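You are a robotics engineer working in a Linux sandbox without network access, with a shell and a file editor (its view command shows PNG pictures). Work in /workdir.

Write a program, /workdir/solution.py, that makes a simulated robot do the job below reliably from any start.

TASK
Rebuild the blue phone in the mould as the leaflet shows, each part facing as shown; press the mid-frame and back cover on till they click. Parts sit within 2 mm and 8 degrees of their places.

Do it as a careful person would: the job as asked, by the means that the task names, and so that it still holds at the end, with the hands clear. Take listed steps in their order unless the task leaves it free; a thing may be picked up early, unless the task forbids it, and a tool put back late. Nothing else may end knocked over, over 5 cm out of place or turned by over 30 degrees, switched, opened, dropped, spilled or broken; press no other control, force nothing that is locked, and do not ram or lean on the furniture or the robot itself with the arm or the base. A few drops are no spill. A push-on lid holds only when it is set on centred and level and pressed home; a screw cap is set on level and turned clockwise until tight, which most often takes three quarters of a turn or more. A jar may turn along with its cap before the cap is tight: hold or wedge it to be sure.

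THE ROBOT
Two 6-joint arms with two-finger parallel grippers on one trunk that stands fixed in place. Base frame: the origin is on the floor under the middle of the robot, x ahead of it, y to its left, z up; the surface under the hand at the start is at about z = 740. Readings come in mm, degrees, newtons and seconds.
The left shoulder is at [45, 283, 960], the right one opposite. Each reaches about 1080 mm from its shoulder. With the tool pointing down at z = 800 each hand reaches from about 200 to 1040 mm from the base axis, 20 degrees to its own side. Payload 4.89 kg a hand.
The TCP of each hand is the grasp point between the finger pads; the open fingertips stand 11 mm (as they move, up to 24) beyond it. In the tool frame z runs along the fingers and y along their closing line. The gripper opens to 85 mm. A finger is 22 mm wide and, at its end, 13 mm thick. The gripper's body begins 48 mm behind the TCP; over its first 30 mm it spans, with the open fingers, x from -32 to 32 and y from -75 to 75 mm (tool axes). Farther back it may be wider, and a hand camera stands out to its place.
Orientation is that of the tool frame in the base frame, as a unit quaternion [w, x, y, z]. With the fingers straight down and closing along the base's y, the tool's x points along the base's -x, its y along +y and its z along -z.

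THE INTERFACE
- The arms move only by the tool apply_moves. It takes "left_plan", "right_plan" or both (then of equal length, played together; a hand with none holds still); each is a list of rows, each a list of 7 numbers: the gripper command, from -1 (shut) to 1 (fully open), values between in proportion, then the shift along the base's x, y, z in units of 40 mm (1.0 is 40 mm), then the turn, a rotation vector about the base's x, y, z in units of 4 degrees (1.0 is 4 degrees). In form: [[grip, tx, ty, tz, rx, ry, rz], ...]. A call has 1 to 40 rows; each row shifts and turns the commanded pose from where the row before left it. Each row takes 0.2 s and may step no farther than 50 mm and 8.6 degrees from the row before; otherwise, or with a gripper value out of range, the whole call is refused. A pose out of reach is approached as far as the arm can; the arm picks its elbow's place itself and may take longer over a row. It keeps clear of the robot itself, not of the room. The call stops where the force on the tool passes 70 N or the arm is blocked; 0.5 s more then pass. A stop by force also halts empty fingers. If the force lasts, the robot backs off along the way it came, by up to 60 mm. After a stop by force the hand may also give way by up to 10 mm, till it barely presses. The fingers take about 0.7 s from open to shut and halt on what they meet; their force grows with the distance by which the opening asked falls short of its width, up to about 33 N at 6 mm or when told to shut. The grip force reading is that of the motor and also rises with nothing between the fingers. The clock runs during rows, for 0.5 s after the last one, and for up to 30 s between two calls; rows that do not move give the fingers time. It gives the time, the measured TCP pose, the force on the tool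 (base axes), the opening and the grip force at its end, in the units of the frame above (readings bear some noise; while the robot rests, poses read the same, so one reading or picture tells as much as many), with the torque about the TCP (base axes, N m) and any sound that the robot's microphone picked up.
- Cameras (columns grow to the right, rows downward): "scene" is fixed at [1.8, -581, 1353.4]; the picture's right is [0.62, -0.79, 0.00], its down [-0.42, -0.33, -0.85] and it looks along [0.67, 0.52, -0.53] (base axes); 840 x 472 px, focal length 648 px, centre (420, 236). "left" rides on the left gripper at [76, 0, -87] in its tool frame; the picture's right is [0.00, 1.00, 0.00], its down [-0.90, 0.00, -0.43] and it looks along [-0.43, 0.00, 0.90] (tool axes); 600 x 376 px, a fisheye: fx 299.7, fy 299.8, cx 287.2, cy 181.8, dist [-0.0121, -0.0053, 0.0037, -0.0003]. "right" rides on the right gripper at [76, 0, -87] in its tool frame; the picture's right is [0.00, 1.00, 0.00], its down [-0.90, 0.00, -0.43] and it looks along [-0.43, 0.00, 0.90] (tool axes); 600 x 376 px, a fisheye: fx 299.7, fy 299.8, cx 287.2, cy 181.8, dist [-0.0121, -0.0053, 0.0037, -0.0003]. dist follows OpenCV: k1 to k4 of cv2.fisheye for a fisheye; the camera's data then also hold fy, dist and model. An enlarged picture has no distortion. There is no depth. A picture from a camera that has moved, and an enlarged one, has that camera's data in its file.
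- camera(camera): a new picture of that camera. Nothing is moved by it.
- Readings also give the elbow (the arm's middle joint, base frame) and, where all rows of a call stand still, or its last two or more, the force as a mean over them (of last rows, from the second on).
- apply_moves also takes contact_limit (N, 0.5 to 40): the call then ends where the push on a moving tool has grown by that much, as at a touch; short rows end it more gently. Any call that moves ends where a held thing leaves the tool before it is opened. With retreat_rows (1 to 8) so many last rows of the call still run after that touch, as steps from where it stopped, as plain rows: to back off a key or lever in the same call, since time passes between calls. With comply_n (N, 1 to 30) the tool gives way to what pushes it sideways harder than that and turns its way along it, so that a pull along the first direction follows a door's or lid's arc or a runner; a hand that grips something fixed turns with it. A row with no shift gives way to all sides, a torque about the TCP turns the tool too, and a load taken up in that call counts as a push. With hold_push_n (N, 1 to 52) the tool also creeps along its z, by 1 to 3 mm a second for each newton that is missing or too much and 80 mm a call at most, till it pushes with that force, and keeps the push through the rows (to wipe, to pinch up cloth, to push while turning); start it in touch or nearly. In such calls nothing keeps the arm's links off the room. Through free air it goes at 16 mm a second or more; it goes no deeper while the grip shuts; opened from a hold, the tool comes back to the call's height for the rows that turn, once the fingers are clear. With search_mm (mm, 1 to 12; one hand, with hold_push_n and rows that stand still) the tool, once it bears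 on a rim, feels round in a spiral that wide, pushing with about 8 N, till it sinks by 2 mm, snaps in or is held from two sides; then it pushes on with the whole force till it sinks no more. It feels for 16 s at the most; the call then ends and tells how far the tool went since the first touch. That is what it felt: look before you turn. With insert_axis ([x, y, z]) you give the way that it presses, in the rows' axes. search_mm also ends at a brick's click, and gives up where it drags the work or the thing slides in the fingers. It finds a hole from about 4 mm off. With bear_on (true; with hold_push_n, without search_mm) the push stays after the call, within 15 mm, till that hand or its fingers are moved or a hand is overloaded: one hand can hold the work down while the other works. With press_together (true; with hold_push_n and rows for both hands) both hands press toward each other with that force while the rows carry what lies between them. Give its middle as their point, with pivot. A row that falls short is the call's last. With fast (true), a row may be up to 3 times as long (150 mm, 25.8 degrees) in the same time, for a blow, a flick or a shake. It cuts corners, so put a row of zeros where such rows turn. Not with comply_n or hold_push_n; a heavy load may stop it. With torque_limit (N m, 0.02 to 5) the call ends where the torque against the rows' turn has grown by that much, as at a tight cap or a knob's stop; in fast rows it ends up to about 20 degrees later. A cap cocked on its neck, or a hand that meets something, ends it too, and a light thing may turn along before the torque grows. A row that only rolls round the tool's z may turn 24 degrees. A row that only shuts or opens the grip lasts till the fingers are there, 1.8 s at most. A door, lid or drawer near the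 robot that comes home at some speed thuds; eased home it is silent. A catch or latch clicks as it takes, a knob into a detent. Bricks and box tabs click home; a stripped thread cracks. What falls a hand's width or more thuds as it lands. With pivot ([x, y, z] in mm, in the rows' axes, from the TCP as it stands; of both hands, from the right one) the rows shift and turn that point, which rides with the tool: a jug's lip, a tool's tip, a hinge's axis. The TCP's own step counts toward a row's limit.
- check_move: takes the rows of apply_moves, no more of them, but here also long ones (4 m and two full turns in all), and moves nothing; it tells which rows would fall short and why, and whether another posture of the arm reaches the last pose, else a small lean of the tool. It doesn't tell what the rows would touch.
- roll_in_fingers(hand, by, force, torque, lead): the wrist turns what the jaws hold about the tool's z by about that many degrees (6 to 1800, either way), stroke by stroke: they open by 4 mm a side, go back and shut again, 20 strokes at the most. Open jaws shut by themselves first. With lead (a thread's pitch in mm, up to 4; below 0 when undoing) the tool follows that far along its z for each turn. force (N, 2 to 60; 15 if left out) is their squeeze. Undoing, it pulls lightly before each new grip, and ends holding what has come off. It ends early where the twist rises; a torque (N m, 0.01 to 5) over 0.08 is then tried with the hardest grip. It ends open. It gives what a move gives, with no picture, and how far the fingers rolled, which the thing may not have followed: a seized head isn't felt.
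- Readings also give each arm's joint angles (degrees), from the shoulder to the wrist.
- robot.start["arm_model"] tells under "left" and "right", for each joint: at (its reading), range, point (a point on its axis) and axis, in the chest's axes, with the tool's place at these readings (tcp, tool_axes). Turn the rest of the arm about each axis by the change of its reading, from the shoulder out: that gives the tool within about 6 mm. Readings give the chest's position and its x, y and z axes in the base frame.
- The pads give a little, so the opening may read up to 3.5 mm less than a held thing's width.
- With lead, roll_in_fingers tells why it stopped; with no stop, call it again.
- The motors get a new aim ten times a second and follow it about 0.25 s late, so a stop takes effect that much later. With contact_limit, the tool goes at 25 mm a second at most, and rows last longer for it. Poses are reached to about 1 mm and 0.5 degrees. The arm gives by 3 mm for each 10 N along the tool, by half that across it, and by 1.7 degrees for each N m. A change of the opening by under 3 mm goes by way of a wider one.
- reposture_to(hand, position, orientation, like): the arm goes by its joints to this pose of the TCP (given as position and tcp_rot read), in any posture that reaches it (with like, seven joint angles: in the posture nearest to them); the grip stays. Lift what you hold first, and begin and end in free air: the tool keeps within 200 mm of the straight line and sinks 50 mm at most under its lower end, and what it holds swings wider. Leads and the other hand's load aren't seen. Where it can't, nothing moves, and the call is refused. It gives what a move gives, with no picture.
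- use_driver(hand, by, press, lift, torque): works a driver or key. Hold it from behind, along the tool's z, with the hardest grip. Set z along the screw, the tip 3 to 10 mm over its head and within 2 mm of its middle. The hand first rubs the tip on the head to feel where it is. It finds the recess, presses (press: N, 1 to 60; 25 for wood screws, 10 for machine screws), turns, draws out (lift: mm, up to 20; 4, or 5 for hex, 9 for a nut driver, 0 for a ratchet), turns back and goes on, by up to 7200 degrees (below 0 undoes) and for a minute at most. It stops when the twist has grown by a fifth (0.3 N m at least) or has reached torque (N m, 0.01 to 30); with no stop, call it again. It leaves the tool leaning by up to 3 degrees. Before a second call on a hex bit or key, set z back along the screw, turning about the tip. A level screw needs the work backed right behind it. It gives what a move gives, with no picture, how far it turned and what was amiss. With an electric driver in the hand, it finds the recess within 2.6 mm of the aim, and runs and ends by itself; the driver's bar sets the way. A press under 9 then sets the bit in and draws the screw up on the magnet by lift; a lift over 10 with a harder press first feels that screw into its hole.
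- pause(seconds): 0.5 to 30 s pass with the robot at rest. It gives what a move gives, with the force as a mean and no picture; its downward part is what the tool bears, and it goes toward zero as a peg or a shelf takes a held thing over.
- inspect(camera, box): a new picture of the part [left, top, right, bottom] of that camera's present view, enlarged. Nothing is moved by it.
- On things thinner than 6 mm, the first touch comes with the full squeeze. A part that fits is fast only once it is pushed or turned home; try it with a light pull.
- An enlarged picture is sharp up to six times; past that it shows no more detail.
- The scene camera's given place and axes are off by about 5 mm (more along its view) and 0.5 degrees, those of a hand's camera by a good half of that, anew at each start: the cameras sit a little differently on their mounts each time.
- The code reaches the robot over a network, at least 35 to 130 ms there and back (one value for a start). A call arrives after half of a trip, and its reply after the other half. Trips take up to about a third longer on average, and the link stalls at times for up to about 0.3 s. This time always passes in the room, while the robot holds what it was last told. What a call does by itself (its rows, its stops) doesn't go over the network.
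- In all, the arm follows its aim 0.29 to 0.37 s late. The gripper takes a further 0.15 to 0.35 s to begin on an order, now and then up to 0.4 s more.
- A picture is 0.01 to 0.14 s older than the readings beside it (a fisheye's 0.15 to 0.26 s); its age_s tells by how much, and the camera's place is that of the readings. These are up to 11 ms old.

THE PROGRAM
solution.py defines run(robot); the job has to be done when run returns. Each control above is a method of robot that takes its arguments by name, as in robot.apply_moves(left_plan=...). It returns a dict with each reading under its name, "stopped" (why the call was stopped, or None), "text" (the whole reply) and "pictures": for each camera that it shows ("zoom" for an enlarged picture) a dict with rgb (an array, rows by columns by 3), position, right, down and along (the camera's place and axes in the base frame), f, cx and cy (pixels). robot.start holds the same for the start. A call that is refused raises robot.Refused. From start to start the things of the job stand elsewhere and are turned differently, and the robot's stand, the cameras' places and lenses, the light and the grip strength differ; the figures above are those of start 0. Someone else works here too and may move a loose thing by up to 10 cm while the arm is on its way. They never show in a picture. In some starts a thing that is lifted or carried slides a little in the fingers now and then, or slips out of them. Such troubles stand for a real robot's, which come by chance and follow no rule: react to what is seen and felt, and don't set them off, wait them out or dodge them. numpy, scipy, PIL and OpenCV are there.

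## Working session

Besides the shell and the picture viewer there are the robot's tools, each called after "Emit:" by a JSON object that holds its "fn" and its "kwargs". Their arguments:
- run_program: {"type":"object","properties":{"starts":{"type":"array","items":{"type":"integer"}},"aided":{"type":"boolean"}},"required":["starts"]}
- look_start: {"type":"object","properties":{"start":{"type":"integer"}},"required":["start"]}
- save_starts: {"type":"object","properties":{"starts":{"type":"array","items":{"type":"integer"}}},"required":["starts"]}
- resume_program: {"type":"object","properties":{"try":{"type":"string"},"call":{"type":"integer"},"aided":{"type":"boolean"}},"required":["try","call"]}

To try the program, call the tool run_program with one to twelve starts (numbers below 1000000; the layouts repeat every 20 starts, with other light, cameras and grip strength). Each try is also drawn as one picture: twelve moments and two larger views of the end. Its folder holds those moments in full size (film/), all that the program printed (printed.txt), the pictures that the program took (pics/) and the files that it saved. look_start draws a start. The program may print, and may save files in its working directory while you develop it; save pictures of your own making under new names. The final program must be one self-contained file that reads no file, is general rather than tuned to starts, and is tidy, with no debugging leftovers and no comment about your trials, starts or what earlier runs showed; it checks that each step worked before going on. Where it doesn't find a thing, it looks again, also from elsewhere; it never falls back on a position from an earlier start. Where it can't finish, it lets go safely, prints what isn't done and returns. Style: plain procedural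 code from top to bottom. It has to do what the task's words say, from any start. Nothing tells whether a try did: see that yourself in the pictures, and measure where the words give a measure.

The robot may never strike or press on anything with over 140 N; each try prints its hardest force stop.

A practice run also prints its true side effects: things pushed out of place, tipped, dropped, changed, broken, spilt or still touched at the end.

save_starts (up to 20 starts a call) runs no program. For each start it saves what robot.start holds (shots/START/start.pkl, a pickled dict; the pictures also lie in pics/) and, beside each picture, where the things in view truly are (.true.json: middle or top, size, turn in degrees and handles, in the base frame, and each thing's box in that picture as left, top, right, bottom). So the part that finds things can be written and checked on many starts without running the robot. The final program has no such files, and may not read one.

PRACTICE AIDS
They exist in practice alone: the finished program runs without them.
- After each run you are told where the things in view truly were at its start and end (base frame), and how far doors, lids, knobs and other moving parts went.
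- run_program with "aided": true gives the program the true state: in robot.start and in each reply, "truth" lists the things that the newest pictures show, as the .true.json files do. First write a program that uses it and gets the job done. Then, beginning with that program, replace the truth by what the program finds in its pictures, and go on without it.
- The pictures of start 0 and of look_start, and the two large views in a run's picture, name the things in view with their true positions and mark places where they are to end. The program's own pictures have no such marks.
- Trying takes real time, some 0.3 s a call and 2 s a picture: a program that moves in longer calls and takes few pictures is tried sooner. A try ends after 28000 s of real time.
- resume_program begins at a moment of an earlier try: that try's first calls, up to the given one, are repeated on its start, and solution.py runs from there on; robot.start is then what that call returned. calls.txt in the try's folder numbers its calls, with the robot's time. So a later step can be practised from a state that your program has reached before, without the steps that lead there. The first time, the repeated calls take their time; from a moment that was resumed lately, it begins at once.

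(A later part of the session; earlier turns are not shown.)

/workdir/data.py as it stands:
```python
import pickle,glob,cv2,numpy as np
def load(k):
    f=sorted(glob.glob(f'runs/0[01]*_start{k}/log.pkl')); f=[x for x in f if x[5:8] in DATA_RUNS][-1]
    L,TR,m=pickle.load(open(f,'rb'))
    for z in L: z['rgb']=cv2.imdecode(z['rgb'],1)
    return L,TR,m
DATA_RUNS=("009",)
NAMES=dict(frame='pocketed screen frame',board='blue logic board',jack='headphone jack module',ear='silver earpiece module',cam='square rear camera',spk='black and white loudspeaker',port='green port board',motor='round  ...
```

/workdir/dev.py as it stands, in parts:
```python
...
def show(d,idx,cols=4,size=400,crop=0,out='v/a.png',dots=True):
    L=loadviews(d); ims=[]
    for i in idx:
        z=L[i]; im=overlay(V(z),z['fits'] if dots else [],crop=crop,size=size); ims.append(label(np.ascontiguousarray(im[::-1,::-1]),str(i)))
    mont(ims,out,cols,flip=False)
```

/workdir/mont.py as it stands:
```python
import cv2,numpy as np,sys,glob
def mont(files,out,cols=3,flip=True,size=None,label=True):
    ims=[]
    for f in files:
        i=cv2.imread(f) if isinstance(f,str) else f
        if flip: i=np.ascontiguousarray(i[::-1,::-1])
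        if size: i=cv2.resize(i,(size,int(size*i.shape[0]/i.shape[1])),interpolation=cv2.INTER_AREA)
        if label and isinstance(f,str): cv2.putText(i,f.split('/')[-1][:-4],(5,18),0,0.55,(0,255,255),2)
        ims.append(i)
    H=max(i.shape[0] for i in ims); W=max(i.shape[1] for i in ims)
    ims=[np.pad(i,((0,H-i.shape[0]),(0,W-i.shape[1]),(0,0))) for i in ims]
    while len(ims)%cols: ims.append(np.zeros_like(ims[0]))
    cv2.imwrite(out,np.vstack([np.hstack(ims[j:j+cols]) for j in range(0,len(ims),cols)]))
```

```bash
cd /workdir; cat src_037/c_vision.py src_037/f_find.py
```

```text
# ---------------------------------------------------------------- vision
# A view is a picture without distortion: rgb, f, centre, the pose of the camera and how far that may be off (play).

TILE = 32
SPINS = np.arange(0, 360, 10)
AZIMUTHS = {0: 1, 15: 6, 30: 12, 45: 16, 60: 20, 75: 22, 90: 24, 110: 16, 130: 14, 150: 8, 180: 1}
ASPECTS = [pose(turn=(180, 0, 0)) @ pose(turn=(lean * np.cos(a), lean * np.sin(a), 0))
           for lean, count in AZIMUTHS.items() for a in np.arange(count) * 2 * np.pi / count]
TURNS = np.array([[(pose(turn=(0, 0, spin)) @ aspect)[:3, :3] for spin in SPINS] for aspect in ASPECTS])


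def pixels(view, points):
    """Pixels of points that are given in the camera's axes."""
    return view.centre + view.f * points[..., :2] / points[..., 2:]


def sample(image, spots):
    spots = spots.astype(np.float32)
    return cv2.remap(image, spots[..., 0], spots[..., 1], cv2.INTER_LINEAR, borderMode=cv2.BORDER_REPLICATE)


def in_picture(view, spots, border=2):
    return ((spots > border) & (spots < np.array(view.rgb.shape[1::-1]) - 1 - border)).all(-1)


def grid_rays(count, pitch):
    steps = (np.arange(count) - (count - 1) / 2) * pitch
    return np.dstack([*np.meshgrid(steps, steps), np.ones((count, count))])


def tones(rgb):
    """Brightness and two hues, each of which hardly depends on the exposure but for an offset."""
    red, green, blue = np.moveaxis(rgb, -1, 0)
    total = red + green + blue + 40
    return np.stack([np.log(total), 2.2 * (red - blue) / total, 2.2 * (2 * green - red - blue) / total], -1)


def edge_field(tone):
    """Edge directions as doubled angles, so that it doesn't matter which side is the brighter."""
    down, across = np.gradient(tone, axis=(-3, -2))
    xx, yy, xy = (across ** 2).sum(-1), (down ** 2).sum(-1), (across * down).sum(-1)
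    return np.stack([xx - yy, 2 * xy], -1) / (xx + yy + 0.012)[..., None]


def pixel_size(body):
    return 2 * body.radius / (TILE - 4)


@lru_cache(maxsize=2 * len(ASPECTS))
def drawing(name, aspect):
    """The body seen from one aspect, at twice the size of a tile; the fourth channel is its cover."""
    body, distance = BODIES[name], 280.0
    eye = inv(pose((0, 0, distance)) @ ASPECTS[aspect] @ pose(-body.middle))
    rays = grid_rays(2 * TILE, pixel_size(body) / 2 / distance).reshape(-1, 3)
    up = -eye[:3, 2] if eye[2, 2] > -0.6 else (0, 0, 1)
    depth, colour = cast(body, eye[:3, 3], rays @ eye[:3, :3].T, up)
    return (np.c_[colour, np.ones(len(rays))] * np.isfinite(depth)[:, None]).reshape(2 * TILE, -1, 4).astype(np.float32)


def templates(name, chosen):
    tiles = []
    for aspect, spin in chosen:
        turn = cv2.getRotationMatrix2D((TILE - 0.5, TILE - 0.5), -float(SPINS[spin]), 1)
        turned = cv2.warpAffine(drawing(name, aspect), turn, (2 * TILE, 2 * TILE))
        tiles.append(cv2.GaussianBlur(cv2.resize(turned, (TILE, TILE), interpolation=cv2.INTER_AREA), (3, 3), 0.6))
    tiles = np.array(tiles)
    cover = tiles[..., 3:]
    tone = tones(tiles[..., :3] + (1 - cover) * np.float32([150, 110, 150]))
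    edges = edge_field(tone).reshape(len(tiles), -1)
    mask = (cover > 0.8).reshape(len(tiles), -1).astype(np.float32)
    mask /= np.maximum(mask.sum(1, keepdims=True), 1)
    tone = tone.reshape(len(tiles), -1, 3)
    mean = np.einsum('kp,kpc->kc', mask, tone)
    tone = tone - mean[:, None]
    return SimpleNamespace(mask=mask, mean=mean, tone=(tone * mask[..., None]).reshape(len(tiles), -1),
                           spread=np.einsum('kp,kpc->k', mask, tone ** 2),
                           area=np.minimum(1, 4 * cover.sum((1, 2, 3)) / drawing(name, 0)[..., 3].sum()),
                           edges=edges / (edges ** 2).sum(1, keepdims=True))


def likeness(tone, edges, places, drawn):
    """How well each template matches the picture with its corner at each place."""
    windows, (rows, columns) = np.lib.stride_tricks.sliding_window_view, places.T
    seen = windows(tone, (TILE, TILE, 3))[rows, columns].reshape(len(rows), -1, 3)
    mean = np.stack([np.ascontiguousarray(seen[..., c]) @ drawn.mask.T for c in range(3)], -1)
    spread = np.einsum('npc,npc->np', seen, seen) @ drawn.mask.T - (mean ** 2).sum(-1)
    pattern = (2 * seen.reshape(len(rows), -1) @ drawn.tone.T + 0.02) / (spread + drawn.spread + 0.03)
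    outline = windows(edges, (TILE, TILE, 2))[rows, columns].reshape(len(rows), -1) @ drawn.edges.T
    off = ((mean - drawn.mean) ** 2 * np.float32([0.5, 2, 2])).sum(-1)
    return 0.5 * pattern + 0.6 * outline - 0.6 * off / (1 + off) - 0.3 * (1 - drawn.area)


def batches(items, size):
    return np.array_split(items, len(items) // size + 1)


def search(view, name, point, radius, lean, count, handicap=None):
    """The likeliest poses, with their scores, of a thing within radius of point and tilted by up to lean.

    A thin thing isn't looked for on its edge, where any line would match it. The function handicap tells how much less
    likely the thing is along rays from the camera.
    """
    body = BODIES[name]
    toward = carry(inv(view.camera), point)
    distance, gaze = norm(toward), swing([0, 0, 1], toward)
    pitch = pixel_size(body) / distance
    span = 2 * int(radius / pixel_size(body)) + TILE + 2
    rays = grid_rays(span, pitch)
    spots = pixels(view, carry(gaze, rays))
    tone = tones(sample(cv2.GaussianBlur(np.float32(view.rgb), (0, 0), 0.65 * pitch * view.f), spots))
    edges = edge_field(tone)
    gaze = view.camera @ gaze
    rises, thin = TURNS[..., 2] @ gaze[2, :3], body.size[2] < 0.2 * body.size[:2].min()
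    chosen = np.argwhere((rises >= np.cos(np.radians(lean))) & (abs(rises) >= 0.5 * thin))
    inner = (slice(TILE // 2, 1 - TILE // 2),) * 2
    busy = cv2.blur(norm(edges, axis=-1), (TILE * 3 // 4,) * 2)[inner] > 0.12
    places = np.argwhere(busy & in_picture(view, spots)[inner])
    crowded = len(places) > 1500
    places = places[places.sum(1) % (1 + crowded) == 0]
    rays = (rays[inner][tuple(places.T)] - (pitch / 2, pitch / 2, 0)) @ gaze[:3, :3].T
    odds = np.zeros(len(rays)) if handicap is None else -handicap(gaze[:3, 3], rays)
    kept = np.flatnonzero(odds > -1)
    if not len(kept):
        return []
    if crowded:
        flat = chosen[np.argsort(-abs(rises[tuple(chosen.T)]))]
        few = templates(name, np.r_[flat[:72], flat[72::len(flat) // 30]])
        rough = np.hstack([likeness(tone, edges, places[some], few).max(1) for some in batches(kept, 500)])
        kept = kept[np.argsort(-rough - odds[kept])[:500]]
    places, rays = places[kept], rays[kept]
    scores = np.hstack([likeness(tone, edges, places, templates(name, some)) for some in batches(chosen, 300)])
    scores += odds[kept, None]
    found = []
    for _ in range(count):
        place, k = np.unravel_index(scores.argmax(), scores.shape)
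        guess = pose(gaze[:3, 3] + rays[place] * (point[2] - gaze[2, 3]) / rays[place, 2])
        guess[:3, :3] = gaze[:3, :3] @ TURNS[tuple(chosen[k])]
        found.append((scores[place, k], guess @ pose(-body.middle)))
        alike = (TURNS[tuple(chosen.T)] * TURNS[tuple(chosen[k])]).sum((1, 2)) > 1 + 2 * np.cos(np.radians(25))
        scores[np.ix_(norm(places - places[place], axis=1) < TILE / 4, alike | (radius > 60))] = -9
    return found


def hidden(points, blockers):
    """Which points, in the camera's axes, lie behind one of the blockers, which are bodies with their poses there."""
    behind = np.zeros(len(points), bool)
    for body, place in blockers:
        eye = inv(place)
        behind |= cast(body, eye[:3, 3], points @ eye[:3, :3].T)[0] < 0.999
    return behind


def visible_edges(view, body, seen, blockers):
    """The edge points that show from the camera, with the step in colour across each (zero on the outline)."""
    eye, up = inv(seen)[:3, 3], (view.camera @ seen)[2, :3]
    rays = body.points - eye
    distance = norm(rays, axis=1)
    rays /= distance[:, None]
    across = np.cross(rays, body.tangents)
    across /= norm(across, axis=1)[:, None] + 1e-9
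    (depth_a, colour_a), (depth_b, colour_b) = (cast(body, eye, rays + side * across / distance[:, None], up)
                                                for side in (0.12, -0.12))
    outline = np.isinf(depth_a) != np.isinf(depth_b)
    step = np.where(outline[:, None], 0, colour_a - colour_b)
    shows = (np.minimum(depth_a, depth_b) > distance - 1) & (outline | (norm(step, axis=1) > 12))
    shows &= ~hidden(carry(seen, body.points), blockers)
    return body.points[shows], across[shows], step[shows] / (norm(step[shows], axis=1)[:, None] + 1e-9)


def match_edges(view, seen, edges, reach):
    """Looks within reach of each model edge for one in the picture; gives their offsets, weights and derivatives."""
    points, across, step = edges
    if not len(points):
        return np.zeros(0), np.zeros(0), np.zeros((0, 7))
    local = carry(seen, points)
    spots = pixels(view, local)
    normals = pixels(view, carry(seen, points + 0.01 * across)) - spots
    normals /= norm(normals, axis=1)[:, None] + 1e-12
    scale = view.f / local[:, 2]
    limit = max(2.0, reach * scale.mean())
    pitch = max(0.5, limit / 14)
    steps = np.arange(-20, 21) * pitch
    profile = sample(view.smooth, spots[:, None] + steps[:, None] * normals[:, None])
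    slope = 3 * gaussian_filter1d(profile, 1.5, axis=1, order=1)
    strength = np.where(step.any(1)[:, None], np.einsum('nsc,nc->ns', slope, step), 0.7 * norm(slope, axis=2))
    middle = strength[:, 1:-1]
    peaks = np.sqrt(np.maximum(middle, 0)) * (middle >= strength[:, :-2]) * (middle > strength[:, 2:])
    peaks *= (abs(steps[1:-1]) <= limit) * np.exp(-0.5 * (steps[1:-1] / limit) ** 2)
    rows, best = np.arange(len(points)), peaks.argmax(1)
    before, top, after = (strength[rows, best + k] for k in range(3))
    offsets = (steps[best + 1] + pitch * np.clip(0.5 * (before - after) / (before - 2 * top + after - 1e-9), -1, 1))
    weights = np.clip((peaks[rows, best] ** 2 - 2) / 12, 0, 1)
    push = np.c_[normals, -(normals * local[:, :2]).sum(1) / local[:, 2]] @ seen[:3, :3]
    slopes = np.c_[push, np.radians(np.cross(points, push)), (push * points).sum(1)]
    inside = in_picture(view, spots, 4)
    return (offsets / scale)[inside], weights[inside], slopes[inside]


def fit(views, name, guess, doubt, reach, blockers=()):
    """Fits a thing's edges to some views, from a guessed pose with the covariance doubt (in the thing's axes).

    The pose holds for the last view's camera; the others may be off by their play, and the model by a little in size.
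    Also gives the share of the visible edges that the pictures bear out (support) and how well the colours match.
    """
    body, place, size = BODIES[name], guess, 4 + 3 * len(views)
    blocked = [[(other, inv(view.camera) @ at) for other, at in [*blockers, *view.fingers]] for view in views]
    belief = np.eye(size) / views[0].play ** 2
    belief[:6, :6], belief[6, 6] = inv(doubt), (body.radius / 0.04) ** 2
    shifts, supports, edges, swell = np.zeros((len(views), 3)), np.zeros(len(views)), {}, 0
    for stage in range(9):
        rows = []
        for i, view in enumerate(views):
            seen = inv(view.camera) @ place @ pose(shifts[i])
            fine = max(0.25, 2 * seen[2, 3] / view.f)
            width = fine * max(1, reach / fine) ** max(0, 1 - stage / 6)
            if stage % 3 == 0:
                edges[i] = visible_edges(view, body, seen, blocked[i])
            offsets, weights, slopes = match_edges(view, seen, edges[i], width)
            misses = (offsets - swell * slopes[:, 6]) / (0.6 * fine)
            supports[i] = weights @ np.exp(-0.5 * misses ** 2) / max(len(offsets), 12)
            slopes = np.hstack([slopes] + [slopes[:, :3] * (i == k) for k in range(len(views) - 1)])
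            rows.append(np.c_[offsets / width, weights * 40 / max(40, len(offsets)), slopes / width])
        rows = np.vstack(rows)
        offsets, weights, slopes = rows[:, 0], rows[:, 1], rows[:, 2:]
        pull = belief @ np.r_[six_of(inv(place) @ guess), 0, -shifts[:-1].ravel()]
        change = np.zeros(size)
        for _ in range(3):
            trust = 25 * weights / (1 + ((offsets - slopes @ change) / 0.3) ** 2)
            information = slopes.T @ (trust[:, None] * slopes) + belief
            change = np.linalg.solve(information, slopes.T @ (trust * offsets) + pull)
        place, swell = place @ pose_of(change[:6]), change[6]
        shifts[:-1] += change[7:].reshape(-1, 3)
    colours = [colour_match(view, body, inv(view.camera) @ place @ pose(shift), others)
               for view, shift, others in zip(views, shifts, blocked)]
    return SimpleNamespace(pose=place, support=supports.mean(), colour=np.mean(colours), views=views)


def colour_match(view, body, seen, blockers):
    """How well the body's colours match the picture where it should show, from about 0 to 1."""
    toward = carry(seen, body.middle)
    rays = carry(swing([0, 0, 1], toward), grid_rays(48, body.radius / 23 / norm(toward)).reshape(-1, 3))
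    eye = inv(seen)
    depth, colour = cast(body, eye[:3, 3], rays @ eye[:3, :3].T, (view.camera @ seen)[2, :3])
    shows = np.isfinite(depth) & in_picture(view, pixels(view, rays))
    shows[shows] = ~hidden(rays[shows] * depth[shows, None], blockers)
    if shows.sum() < 20:
        return 0.0
    expected, found = tones(colour[shows]), tones(sample(view.smooth, pixels(view, rays[shows])[None])[0])
    off = ((expected.mean(0) - found.mean(0)) ** 2 @ [0.5, 2, 2])
    expected, found = expected - expected.mean(0), found - found.mean(0)
    pattern = (2 * (expected * found).sum(1).mean() + 0.03) / ((expected ** 2 + found ** 2).sum(1).mean() + 0.03)
    return pattern - off / (1 + off)


def spread(shift, turn):
    return np.diag(np.r_[np.broadcast_to(shift, 3), np.broadcast_to(turn, 3)] ** 2.0)


def merit(result):
    return result.support + result.colour


def refit(views, name, guess, doubt, blockers=()):
    """The best of fits that reach ever farther from the guess; the farther, the better it has to be."""
    fits = [(fit(views, name, guess, doubt, reach, blockers), reach) for reach in (1, 2.5, 4.5)]
    return max(fits, key=lambda pair: merit(pair[0]) - 0.025 * pair[1])[0]


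def crossing(views, points):
    """Where the rays from the views' cameras through these points come closest, and by how much each misses it."""
    rays = [point - view.camera[:3, 3] for view, point in zip(views, points)]
    across = [1.0001 * np.eye(3) - np.outer(ray, ray) / (ray @ ray) for ray in rays]
    middle = np.linalg.solve(sum(across), sum(matrix @ point for matrix, point in zip(across, points)))
    return middle, [matrix @ (middle - point) for matrix, point in zip(across, points)]


def recognise(views, name, point, radius, lean, blockers=()):
    """The best fit of a thing near a point, or None where nothing of the kind shows."""
    body, fits = BODIES[name], []
    roughs = [[fit([view], name, guess, spread(6, 12), 1.3 * pixel_size(body))
               for _, guess in search(view, name, point, radius, lean, 3)] for view in views]
    if not all(roughs):
        return None
    for i, rough in [(i, rough) for i in range(len(views)) for rough in roughs[i]]:
        middles = [carry((rough if k == i else max(roughs[k], key=merit)).pose, body.middle) for k in range(len(views))]
        middle, misses = crossing(views, middles)
        agreeing = [SimpleNamespace(**{**vars(view), 'camera': pose(miss.clip(-2.5, 2.5)) @ view.camera})
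                    for view, miss in zip(views, misses)]
        fits.append(fit(agreeing, name, pose(middle - middles[i]) @ rough.pose, spread(2, 10), 1.5, blockers))
    best = max(fits, key=merit)
    fits += [fit(best.views, name, best.pose @ pose(turn=(0, 0, spin)), spread(2, 10), reach, blockers)
             for spin, reach in ((0, 3), (90, 1.5), (180, 1.5), (270, 1.5))]
    return max(fits, key=merit)


# ---------------------------------------------------------------- finding things

TILES = [(x, y, TABLE + 4) for x, rows in zip((-285, -95, 95, 285), (1, -1, 1, -1)) for y in (-90, 95)[::rows]]
FAR_TILES = [(x, 250, TABLE + 4) for x in (230, -230)]
LEAST_MERIT = {'back cover': 0.75, 'motor': 0.85, 'mould': 0.9}


def convincing(name, found, leeway=0):
    return found is not None and found.support > 0.45 and merit(found) > LEAST_MERIT.get(name, 1.15) - leeway


def blockers(name, held=()):
    """The bodies at the mould that may hide a thing."""
    places = {'mould': world.mould, **others(name, world.placed), **dict(held)}
    return [(BODIES[other], place) for other, place in places.items() if other != name]


def find_mould(hand):
    for x, y in [(540, 0), (540, 250), (400, -100), (680, -100), (400, 150)]:
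        point = np.array([x, y, BENCH_HEIGHT - TABLE])
        move(hand, viewpoint(hand, point, 0, 430, 16), rest=2)
        found = recognise([look(hand, point, 270)], 'mould', point, 190, 15)
        if convincing('mould', found):
            return pose((*found.pose[:2, 3], point[2]), (0, 0, yaw_of(found.pose)))
    raise Trouble('the mould was not found')


def calibrate(hand):
    """Corrects the camera's mount, and the mould's pose, by views with the wrist turned four ways."""
    centre, sights = world.mould[:3, 3], []
    for turn in (-135, -45, 45, 135):
        view = view_from(hand, centre, 100, easy_yaw(hand, centre) + turn, 250, 13)
        found = recognise([view], 'mould', centre, 25, 15)
        if convincing('mould', found):
            sights.append((view.camera, inv(view.camera) @ found.pose))
    if len(sights) < 3:
        raise Trouble('the mould could not be seen well enough')

    def misfit(x):
        mould = pose((*x[6:8], centre[2]), (0, 0, x[8]))
        errors = [six_of(inv(mould) @ camera @ pose_of(x[:6]) @ seen) * [1, 1, 1, 4, 4, 4] for camera, seen in sights]
        return np.r_[np.ravel(errors), x[:6] * [0.1, 0.1, 0.1, 1.5, 1.5, 1.5]]

    x = least_squares(misfit, np.r_[np.zeros(6), centre[:2], yaw_of(world.mould)], loss='soft_l1').x
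    hand.mount = hand.mount @ pose_of(x[:6])
    world.mould = pose((*x[6:8], centre[2]), (0, 0, x[8]))


def gauge_fingertips(hand):
    """Touches the bare pad and looks at the mould, to learn where the fingertips end in the camera's picture."""
    hand.asked, errors = 12, []
    tool = upright(carry(world.mould, (0, 0, PAD + tip_length(12))), square_yaw(hand, world.mould[:3, 3]))
    travel(hand, raised(tool, 8))
    for _ in range(3):
        if touch(hand, raised(tool, -5)):
            found = fit([look(hand, world.mould[:3, 3], 85)], 'mould', world.mould, spread(3, 0.3), 4)
            if found.support > 0.5:
                errors.append(carry(inv(hand.aim) @ found.pose, (0, 0, PAD))[2] - tip_length(hand.opening))
        back_off(hand, 5)
    if not errors:
        raise Trouble('the fingertips could not be gauged on the mould')
    hand.mount = raised(hand.mount, -np.mean(errors))


def wide_views(points, turn):
    views = []
    for point in points:
        hand = hand_for(point)
        views.append((point, view_from(hand, point, 155, wrap(yaw_of(world.mould), 90) + turn, 400, 16)))
    return views


def sightings(name, views, leans, rejected):
    """Where a part may lie, going by wide views, the likeliest point first."""
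    body, known = BODIES[name], height_map(others(name))
    known[known <= np.minimum(height_map({}), 2)] = -100

    def handicap(eye, rays):
        levels = [eye + rays * (world.mould[2, 3] + z - eye[2]) / rays[:, 2:] for z in (TABLE + 1, 0, 8)]
        x, y, _ = on_bench(levels[0]).T
        beyond = (abs(x) > 400) | (y < BENCH_EDGE) | (y > LEAFLET_FOOT + np.where(abs(x) < 130, 35, 125))
        doubts = [norm((levels[1] - point)[:, :2], axis=1) < 12 for point in rejected]
        doubts.append((abs(x) > BENCH_SIDE) | (y > LEAFLET_FOOT + 10))
        return 0.25 * (clearance(known, np.array(levels)) < 0).any(0) + 0.2 * sum(doubts) + 9 * beyond

    fits = []
    for lean in leans:
        guesses = [(*found, view) for at, view in views for found in search(view, name, at, 105, lean, 4, handicap)]
        fits += [(score, fit([view], name, guess, spread(5, 12), 1.3 * pixel_size(body)))
                 for score, guess, view in sorted(guesses, key=lambda guess: -guess[0])[:6]]
    points = []
    for _, found in sorted(fits, key=lambda pair: -2 * pair[0] - merit(pair[1])):
        point = carry(found.pose, body.middle)
        if all(norm(point - other) > 12 for other in points):
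            points.append(point)
    return points[:3]


def places_to_look(name, survey, rejected):
    """Yields points where a part may lie, looking ever more widely."""
    last = [centre_of(name)] if name in world.parts else []
    yield from last
    for lean in (40, 180):
        yield from sightings(name, survey, [lean], rejected)
    for turn in (0, 90, -90):
        for points in (last, carry(world.mould, TILES), carry(world.mould, FAR_TILES)):
            yield from sightings(name, wide_views(points, turn), [40, 180], rejected)


def settled(name, found):
    """A part's pose, made to rest on what is under it, and exactly flat if it lies face up over level ground."""
    body, heights = BODIES[name], height_map(others(name))
    underside = carry(found.pose, hull_points(name) * [1, 1, 0])
    ground = (underside[:, 2] - clearance(heights, inset(underside, 2))).max()
    level = np.mean(underside[:, 2] - clearance(heights, underside) > ground - 0.1) > 0.65
    if not level or tilt_of(found.pose) > min(11, 150 / body.radius) or not -8 < found.pose[2, 3] - ground < 5.5:
        gap = clearance(-widened(-heights, 1.5), carry(found.pose, body.points)).min()
        sight = sum(view.camera[:3, 3] - found.pose[:3, 3] for view in found.views)
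        return pose(-gap * (gap < 4.5) * sight / sight[2]) @ found.pose
    flat = pose((*found.pose[:2, 3], ground), (0, 0, yaw_of(found.pose)))
    flat = fit(found.views, name, flat, spread((2, 2, 3), (0.1, 0.1, 3)), 1.5, blockers(name)).pose
    return pose((*flat[:2, 3], ground), (0, 0, yaw_of(flat)))


def plausible(name, found):
    """Whether a part in this pose would be neither sunk in the bench nor afloat."""
    points = carry(found.pose, BODIES[name].points)
    return (clearance(-widened(-height_map({}), 2), points).min() > -7
            and clearance(widened(height_map(others(name)), 2), points).min() < 6)


def find(name, survey=()):
    """Measures how a part lies. A fair match will do where other views have shown one at the same place."""
    body, fair, rejected = BODIES[name], [], []
    for attempt, point in enumerate(places_to_look(name, survey, rejected)):
        views = close_views(point, 1.1 * body.radius + 22, attempt + len(world.failed))
        matches = []
        for lean in (60, 180):
            if not any(merit(found) > 1.3 for found in matches):
                found = recognise(views, name, point, max(22, 0.7 * body.radius), lean, blockers(name))
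                matches += [found] if convincing(name, found, 0.2) and plausible(name, found) else []
        if not matches:
            rejected.append(point)
            continue
        found = max(matches, key=merit)
        centre = carry(found.pose, body.middle)
        if convincing(name, found) or any(norm(centre - at) < 5 for at in fair):
            world.parts[name] = settled(name, found)
            return
        fair.append(centre)
    raise Trouble(f'the {name} was not found')
```

```bash
cd /workdir; ls runs | tail -30; ls runs/037_start66 runs/037_start66/film; cat tail_dev.py tail_res.py x6.py build.sh; cat t37.py; cat dev.py
```

```text
035_start33
035_start48
035_start51
035_start52
035_start53
035_start54
035_start55
035_start56
035_start57
035_start58
035_start59
035_start60
036_start12
036_start19
037_start61
037_start62
037_start63
037_start64
037_start65
037_start66
037_start67
037_start68
037_start69
037_start70
037_start71
037_start72
038_start66
039_start66
040_start66
041_start66
runs/037_start66:
calls.txt
film
film.png
pics
printed.txt
solution.py

runs/037_start66/film:
00_0s.png
01_38s.png
02_83s.png
03_162s.png
04_320s.png
05_408s.png
06_609s.png
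07_757s.png
08_1066s.png
09_1354s.png
10_1848s.png
11_2032s.png


import pickle,time,sys
np.set_printoptions(suppress=True,precision=2,linewidth=200)
VIEWS=[]; TRUTH={}; STATES=[]
NAMES={'screen frame':'pocketed screen frame','logic board':'blue logic board','jack':'headphone jack module','earpiece':'silver earpiece module','camera':'square rear camera','speaker':'black and white loudspeaker','port board':'green port board','motor':'round vibration motor','battery':'yellow-banded battery','mid-frame':'small mid-frame','back cover':'blue back cover'}
LOG=open('log.txt','w'); T0=time.process_time()
def log(*a): print(f'[{world.robot.n}]',*a,file=LOG,flush=True)
def note(r):
    t=r.get('truth') or []
    if isinstance(t,dict): t=t.get('things',[])
    for x in t: TRUTH[x['name']]=x
class Spy:
    def __init__(s,r): s.r=r; s.start=r.start; s.Refused=r.Refused; s.n=0; note(r.start)
    def __getattr__(s,k):
        def f(**a):
            r=getattr(s.r,k)(**a); note(r); s.n+=1
            if r.get('heard'): log('HEARD',r['heard'])
            if r.get('stopped'): log('   stop',sys._getframe(3).f_code.co_name,sys._getframe(4).f_code.co_name,str(r['stopped'])[:110],r.get(world.hand.side+'_wrist_force'))
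            return r
        return f
def tr(name):
    t=TRUTH.get(NAMES.get(name)); return t and (t['centre'],t['yaw'],t['tilt'])
_look=look
def look(hand,point,radius):
    v=_look(hand,point,radius); v.n=len(VIEWS)
    VIEWS.append(dict(png=cv2.imencode('.jpg',v.rgb.astype(np.uint8),[1,96])[1],f=v.f,centre=v.centre,camera=v.camera,aim=hand.aim,mount=hand.mount,opening=hand.opening,side=hand.side,call=world.robot.n,fits=[],truth=dict(TRUTH),by=sys._getframe(1).f_code.co_name,point=point,parts=dict(world.parts),placed=list(world.placed),mould=getattr(world,'mould',None)))
    return v
_fit=refit
def refit(views,name,guess,*a):
    r=_fit(views,name,guess,*a); by=sys._getframe(1).f_code.co_name
    if by in ('watch','hover','bring_to_seat','misplaced','align','gauge_fingertips'):
        for v in views: VIEWS[v.n]['fits'].append((name,VIEWS[v.n]['camera']@inv(v.camera)@r.pose))
        if by!='align' or r.support<.6: log('   ',by,'v',views[0].n,name,f's{r.support:.2f} c{r.colour:.2f}',six_of(inv(guess)@r.pose),tr(name) if by in ('misplaced','hover') else '')
    return r
_rec=recognise
def recognise(views,name,*a):
    r=_rec(views,name,*a)
    if r:
        for v in views: VIEWS[v.n]['fits'].append((name,r.pose))
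        log('  recognise v',views[0].n,name,f's{r.support:.2f} c{r.colour:.2f}',carry(r.pose,BODIES[name].middle),f'yaw {yaw_of(r.pose):.1f} tilt {tilt_of(r.pose):.1f}',tr(name))
    else: log('  recognise v',views[0].n,name,None,tr(name))
    return r
_dev=deviation
def deviation(name,place,target):
    r=_dev(name,place,target); by=sys._getframe(1).f_code.co_name
    if by!='watch': log('      dev',by,name,f'side {r[0]:.2f} h {r[1].min():.2f}..{r[1].max():.2f}',six_of(inv(target)@place))
    return r
def traced(fn,show):
    f=globals()[fn]
    def g(*a):
        r=f(*a); log(fn,*show(r,*a)); return r
    globals()[fn]=g
traced('find',lambda r,n,*a:(n,centre_of(n),f'yaw {yaw_of(world.parts[n]):.1f} tilt {tilt_of(world.parts[n]):.1f}',tr(n),f'cpu {time.process_time()-T0:.0f}'))
traced('sightings',lambda r,n,v,l,j:(n,l,np.array(r).round().tolist()))
traced('calibrate',lambda r,h:(h.side,six_of(h.mount),six_of(world.mould)))
traced('gauge_fingertips',lambda r,h:(h.side,six_of(h.mount)))
traced('choose_grasp',lambda r,h,n,t:(h.side,n,r and (' '.join(f'{k} {float(v):.1f}' for k,v in vars(r).items() if k not in('pose','seat')),'direct' if r.seat is not None else 'INDIRECT',f'wrist {wrist_turn(h,r.pose):.0f} lean {tilt_of(r.pose@DOWN):.0f}')))
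traced('choose_drag',lambda r,h,n,t:(h.side,n,r and (f'cost {r.cost:.1f}',r.shift,r.pose[:3,3]-centre_of(n))))
traced('choose_nudge',lambda r,h,n:(n,r and (r.shift,round(r.turn,1),r.pose[:3,3]-centre_of(n))))
traced('drag_part',lambda *a:())
traced('push_part',lambda *a:())
traced('choose_push',lambda r,h,n,t:(h.side,n,r and (f'cost {r.cost:.1f}',r.shift,r.pose[:3,3]-centre_of(n))))
traced('touch',lambda r,*a:(f'short {r:.1f}',))
traced('approach',lambda r,*a:(r,))
traced('pick',lambda r,h,n,g:(n,r and (r.known,six_of(DOWN@pose((0,0,-tip_length(h.opening)))@r.pose)),h.asked,h.opening,world.reply[h.side+'_finger_force']))
traced('release_height',lambda r,*a:()) if 0 else None
traced('lay_down',lambda r,h,n,*a:(n,on_bench(h.aim[:3,3]),holding(h)))
traced('bring_to_seat',lambda r,h,n,hold,s:(n,r,hold.known,holding(h),'height',((h.aim@hold.pose)[2,3]-s[2,3]).round(1)))
traced('misplaced',lambda r,*a:(list(r),))
traced('press',lambda r,*a:(r,))
_mp=move_part
def move_part(name,to_seat):
    STATES.append((world.robot.n,name,pickle.dumps({k:v for k,v in vars(world).items() if k not in('robot','reply')}))); log('==== move_part',name,to_seat,'clock',world.reply['clock'])
    return _mp(name,to_seat)
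_run=run
def run(robot):
    try: _run(Spy(robot))
    finally:
        pickle.dump(VIEWS,open('views.pkl','wb')); pickle.dump(STATES,open('states.pkl','wb')); log('END',[(n,tr(n)) for n in ORDER]); print('calls',world.robot.n,'views',len(VIEWS),'cpu',round(time.process_time()-T0),'MB',__import__('resource').getrusage(0).ru_maxrss//1024)


def resume(robot,run_dir,call):
    st=[s for s in pickle.load(open(f'/workdir/runs/{run_dir}/states.pkl','rb')) if s[0]==call][-1]
    vars(world).update(pickle.loads(st[2])); world.robot=Spy(robot); world.robot.n=call
    world.reply=world.robot.pause(seconds=.5)
def dump():
    pickle.dump(VIEWS,open('views.pkl','wb')); pickle.dump(STATES,open('states.pkl','wb'))


def run(robot):
    st=[s for s in pickle.load(open('/workdir/runs/038_start66/states.pkl','rb')) if s[1]=='mid-frame'][0]
    vars(world).update(pickle.loads(st[2])); world.robot=Spy(robot); world.robot.n=426
    world.reply=world.robot.pause(seconds=.5)
    for h in (world.hand,world.idle):
        h.aim=reading(h.side); h.opening=h.asked=min(85,world.reply[h.side+'_opening'])
    log(world.hand.side, world.hand.aim[:3,3], world.idle.aim[:3,3])
    if world.hand.side!='left': world.hand,world.idle=world.idle,world.hand
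    world.parts['mid-frame']=world.mould@pose((-42,-33,3))
    try:
        find('mid-frame')
        assemble()
    finally: dump()
#!/bin/sh
cat src/[a-z]_*.py "$@" > solution.py && python -m pyflakes solution.py 2>/dev/null | grep -v redefinition; python -c "import ast;ast.parse(open('solution.py').read())"; wc -l solution.py
from dev import *
st=[s for s in pickle.load(open('/workdir/runs/038_start66/states.pkl','rb')) if s[1]=='mid-frame'][0]
vars(world).update(pickle.loads(st[2]))
hand=world.hand if world.hand.side=='left' else world.idle
L=loadviews('039_start66')
_c=cost_from
def cost_from(h,n,later,t):
    r=_c(h,n,later,t); print('   ',six_of(inv(world.mould)@later),round(r,1)); return r
for i in (0,3,6):
  for dy in (0,-17):
    P=[p for n,p in L[i]['fits'] if n=='mid-frame'][-1]; P=pose((dy,0,0))@P
    world.parts['mid-frame']=P; print(six_of(inv(world.mould)@P), 'rest',six_of(inv(world.mould)@resting('mid-frame',P,height_map(others('mid-frame')))))
    t=time.time(); r=choose_push(hand,'mid-frame',True); print(r and (on_bench(r.pose[:3,3]),r.shift,r.cost),time.time()-t)
import glob,sys,time,pickle
for f in sorted(glob.glob('/workdir/src/[a-z]_*.py')): exec(compile(open(f).read(),f,'exec'))
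from data import load,NAMES
from mont import mont
np.set_printoptions(suppress=True,precision=2,linewidth=200)
KEY=dict(frame='screen frame',board='logic board',jack='jack',ear='earpiece',cam='camera',spk='speaker',port='port board',motor='motor',batt='battery',mid='mid-frame',cover='back cover',mould='mould')
def mkview(z,HE=np.eye(4)):
    C=np.eye(4); C[:3,:3]=Rotation.from_matrix(np.c_[z['right'],z['down'],z['along']]).as_matrix(); C[:3,3]=z['position']
    rgb=z['rgb'].astype(np.float32)
    return SimpleNamespace(rgb=rgb,smooth=cv2.GaussianBlur(rgb,(0,0),.8),f=z['f'],centre=np.array([z['cx'],z['cy']])-.5,camera=C@HE,fingers=[],play=.6)
def overlay(view,items,crop=None,size=300,blockers=()):
    im=view.rgb[...,::-1].astype(np.uint8).copy(); k=2; im=cv2.resize(im,None,fx=k,fy=k,interpolation=cv2.INTER_CUBIC); c=None
    for name,P in items:
        seen=inv(view.camera)@P; b=BODIES[name]
        e=visible_edges(view,b,seen,[(o,inv(view.camera)@p) for o,p in [*blockers,*view.fingers]])
        uv=(pixels(view,carry(seen,e[0]))+.5)*k-.5
        for u in uv: cv2.circle(im,tuple(np.int32(np.clip(u,-1e4,1e4)*16)),24,(0,255,0) if c is None else (255,0,255),-1,cv2.LINE_AA,4)
        if c is None: m=carry(seen,b.middle); c=pixels(view,m)*k; r=int(view.f*k*(crop or b.radius*1.3+3)/m[2])
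    if c is not None and crop!=0:
        im=cv2.getRectSubPix(im,(2*r,2*r),(float(c[0]),float(c[1])))
    return cv2.resize(im,(size,size*im.shape[0]//im.shape[1]),interpolation=cv2.INTER_AREA)
def label(im,s):
    for i,l in enumerate(s.split('\n')): cv2.putText(im,l,(3,14+15*i),0,.45,(0,0,0),3); cv2.putText(im,l,(3,14+15*i),0,.45,(0,255,255),1)
    return im
def loadviews(d):
    out=[]
    for z in pickle.load(open(glob.glob(f'/workdir/runs/{d}*')[0]+'/views.pkl' if '/' not in d else d,'rb')):
        out.append(z)
    return out
def V(z):
    rgb=cv2.imdecode(z['png'],1).astype(np.float32)
    h=SimpleNamespace(aim=z['aim'],opening=z['opening'])
    return SimpleNamespace(rgb=rgb,smooth=cv2.GaussianBlur(rgb,(0,0),.8),f=z['f'],centre=z['centre'],camera=z['camera'],fingers=finger_bodies(h),play=.9)
def show(d,idx,cols=4,size=400,crop=0,out='v/a.png',dots=True):
    L=loadviews(d); ims=[]
    for i in idx:
        z=L[i]; im=overlay(V(z),z['fits'] if dots else [],crop=crop,size=size); ims.append(label(np.ascontiguousarray(im[::-1,::-1]),str(i)))
    mont(ims,out,cols,flip=False)
```

View /workdir/runs/037_start66/film.png

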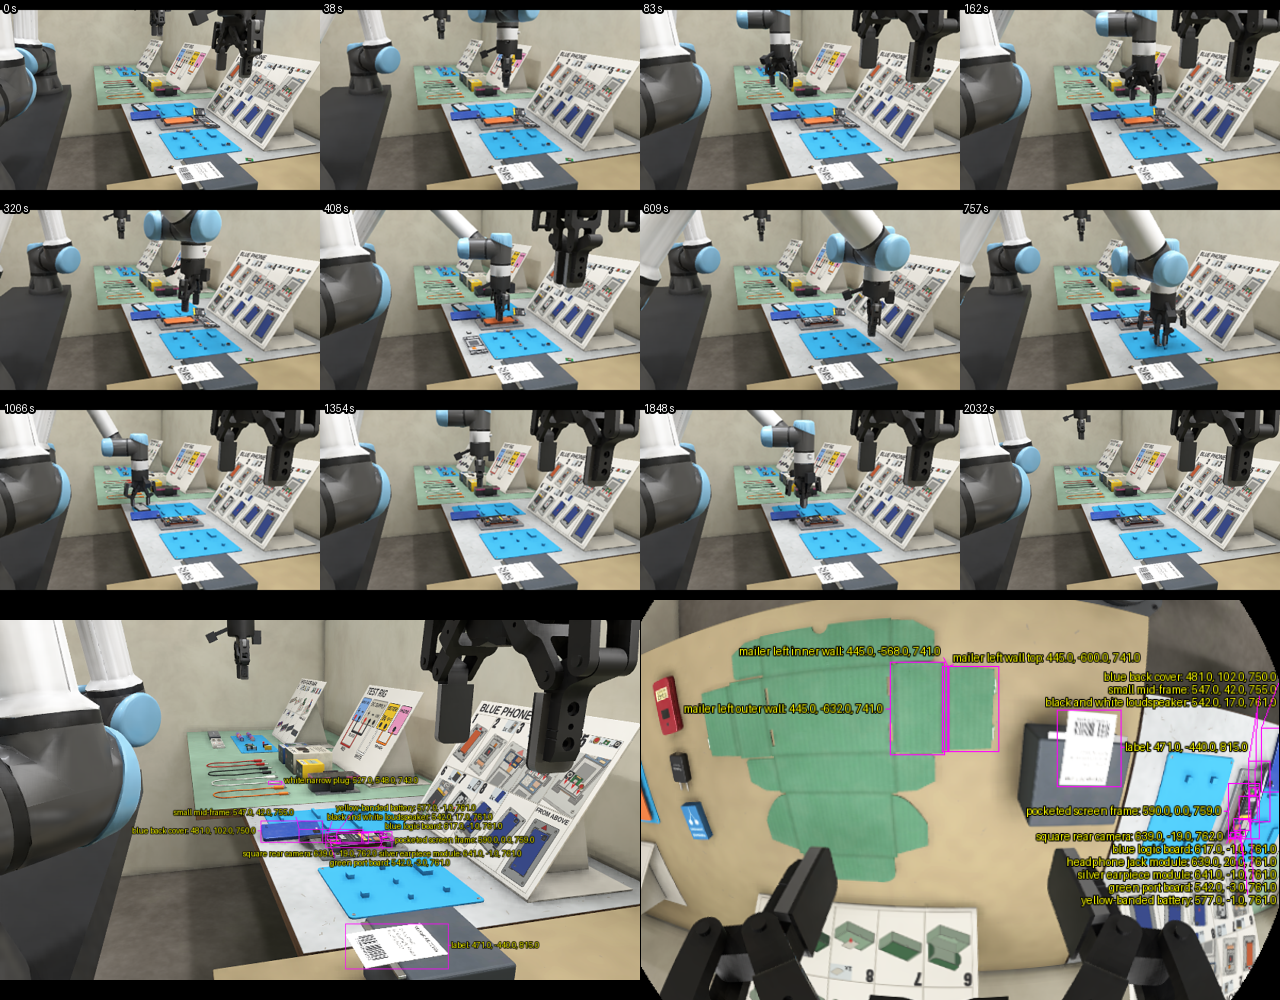

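```bash
cd /workdir; python - <<'E'
from dev import *
show('039_start66',[0,1,2,3,4,5],cols=3,size=520,dots=False)
E
cat runs/039_start66/log.txt | head -60; sed -n 395,450p runs/037_start66/calls.txt | cut -c1-200
```

```text
[427] right [ 448.  -594.  1049.8] [578.6  47.4 908. ]
[431]   recognise v 0 mid-frame s0.79 c0.94 [565.02  47.87 755.9 ] yaw -81.7 tilt 26.3 ([564.0, 48.0, 757.0], -83.0, 26)
[431] find mid-frame [564.79  47.76 756.82] yaw -81.7 tilt 26.3 ([564.0, 48.0, 757.0], -83.0, 26) cpu 6
[431] ==== move_part mid-frame True clock 1092.3
[431] choose_grasp left mid-frame None
[431] choose_drag left mid-frame ('cost 45.0', array([16.,  0.,  0.]), array([0.  , 0.  , 8.86]))
[433] touch short 0.0
[434]     hover v 2 mid-frame s0.84 c0.91 [-0.83 -0.37 -0.19  0.02  0.22 -0.  ] ([564.0, 48.0, 757.0], -83.0, 26)
[435] touch short 0.0
[436]    stop touch g stopped in row 11 (left hand): the force on the tool changed by as much as was asked; the commanded pose now l [0.3, -0.4, 1.2]
[436] touch short 6.5
[438] drag_part
[442]   recognise v 3 mid-frame s0.82 c0.93 [568.95  45.62 757.1 ] yaw -85.0 tilt 27.5 ([569.0, 45.0, 756.0], -85.0, 27)
[442] find mid-frame [569.14  45.49 755.91] yaw -85.0 tilt 27.5 ([569.0, 45.0, 756.0], -85.0, 27) cpu 23
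[442] ==== move_part mid-frame True clock 1129.1
[442] choose_grasp left mid-frame None
[442] choose_drag left mid-frame ('cost 44.8', array([18.,  0.,  0.]), array([0.  , 0.  , 9.16]))
[444] touch short 0.0
[445]     hover v 5 mid-frame s0.80 c0.91 [ 0.56  0.05 -0.03 -0.29  0.1   0.23] ([569.0, 45.0, 756.0], -85.0, 27)
[446] touch short 0.0
[447]    stop touch g stopped in row 9 (left hand): the force on the tool changed by as much as was asked; the commanded pose now li [-1.4, 0.4, 0.8]
[447] touch short 6.3
[449] drag_part
[453]   recognise v 6 mid-frame s0.77 c0.93 [574.35  44.02 757.26] yaw -90.0 tilt 27.5 ([574.0, 43.0, 756.0], -90.0, 27)
[453] find mid-frame [574.37  43.67 755.75] yaw -90.0 tilt 27.5 ([574.0, 43.0, 756.0], -90.0, 27) cpu 53
395 1019.6 s inspect
396 1021.1 s apply_moves
397 1021.1 s inspect
398 1028.1 s apply_moves
399 1028.2 s inspect
400 1030.8 s apply_moves
401 1030.9 s inspect
402 1033.1 s apply_moves
403 1033.2 s inspect
404 1035.7 s apply_moves
405 1037.1 s apply_moves
406 1040.0 s apply_moves
407 1040.1 s inspect
408 1044.2 s apply_moves
409 1044.2 s inspect
410 1056.8 s apply_moves
411 1061.6 s apply_moves
412 1063.8 s apply_moves
413 1063.9 s inspect
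414 1065.5 s apply_moves
415 1068.2 s apply_moves
416 1069.8 s apply_moves
417 1069.9 s inspect
418 1071.3 s apply_moves
419 1071.4 s inspect
420 1075.9 s apply_moves
421 1077.2 s apply_moves
422 1078.7 s apply_moves
423 1080.7 s apply_moves
424 1080.8 s inspect
425 1084.9 s apply_moves
426 1084.9 s inspect
427 1107.0 s apply_moves
428 1107.1 s inspect
429 1111.4 s apply_moves
430 1111.5 s inspect
431 1136.5 s apply_moves
432 1137.9 s apply_moves
433 1138.0 s inspect
434 1140.4 s apply_moves
435 1143.3 s apply_moves
436 1146.0 s apply_moves
437 1147.5 s apply_moves
438 1150.1 s apply_moves
439 1150.2 s inspect
440 1154.5 s apply_moves
441 1154.5 s inspect
442 1181.8 s apply_moves
443 1183.2 s apply_moves
444 1183.3 s inspect
445 1185.7 s apply_moves
446 1188.6 s apply_moves
447 1189.9 s apply_moves
448 1191.4 s apply_moves
449 1193.8 s apply_moves
450 1193.9 s inspect
```

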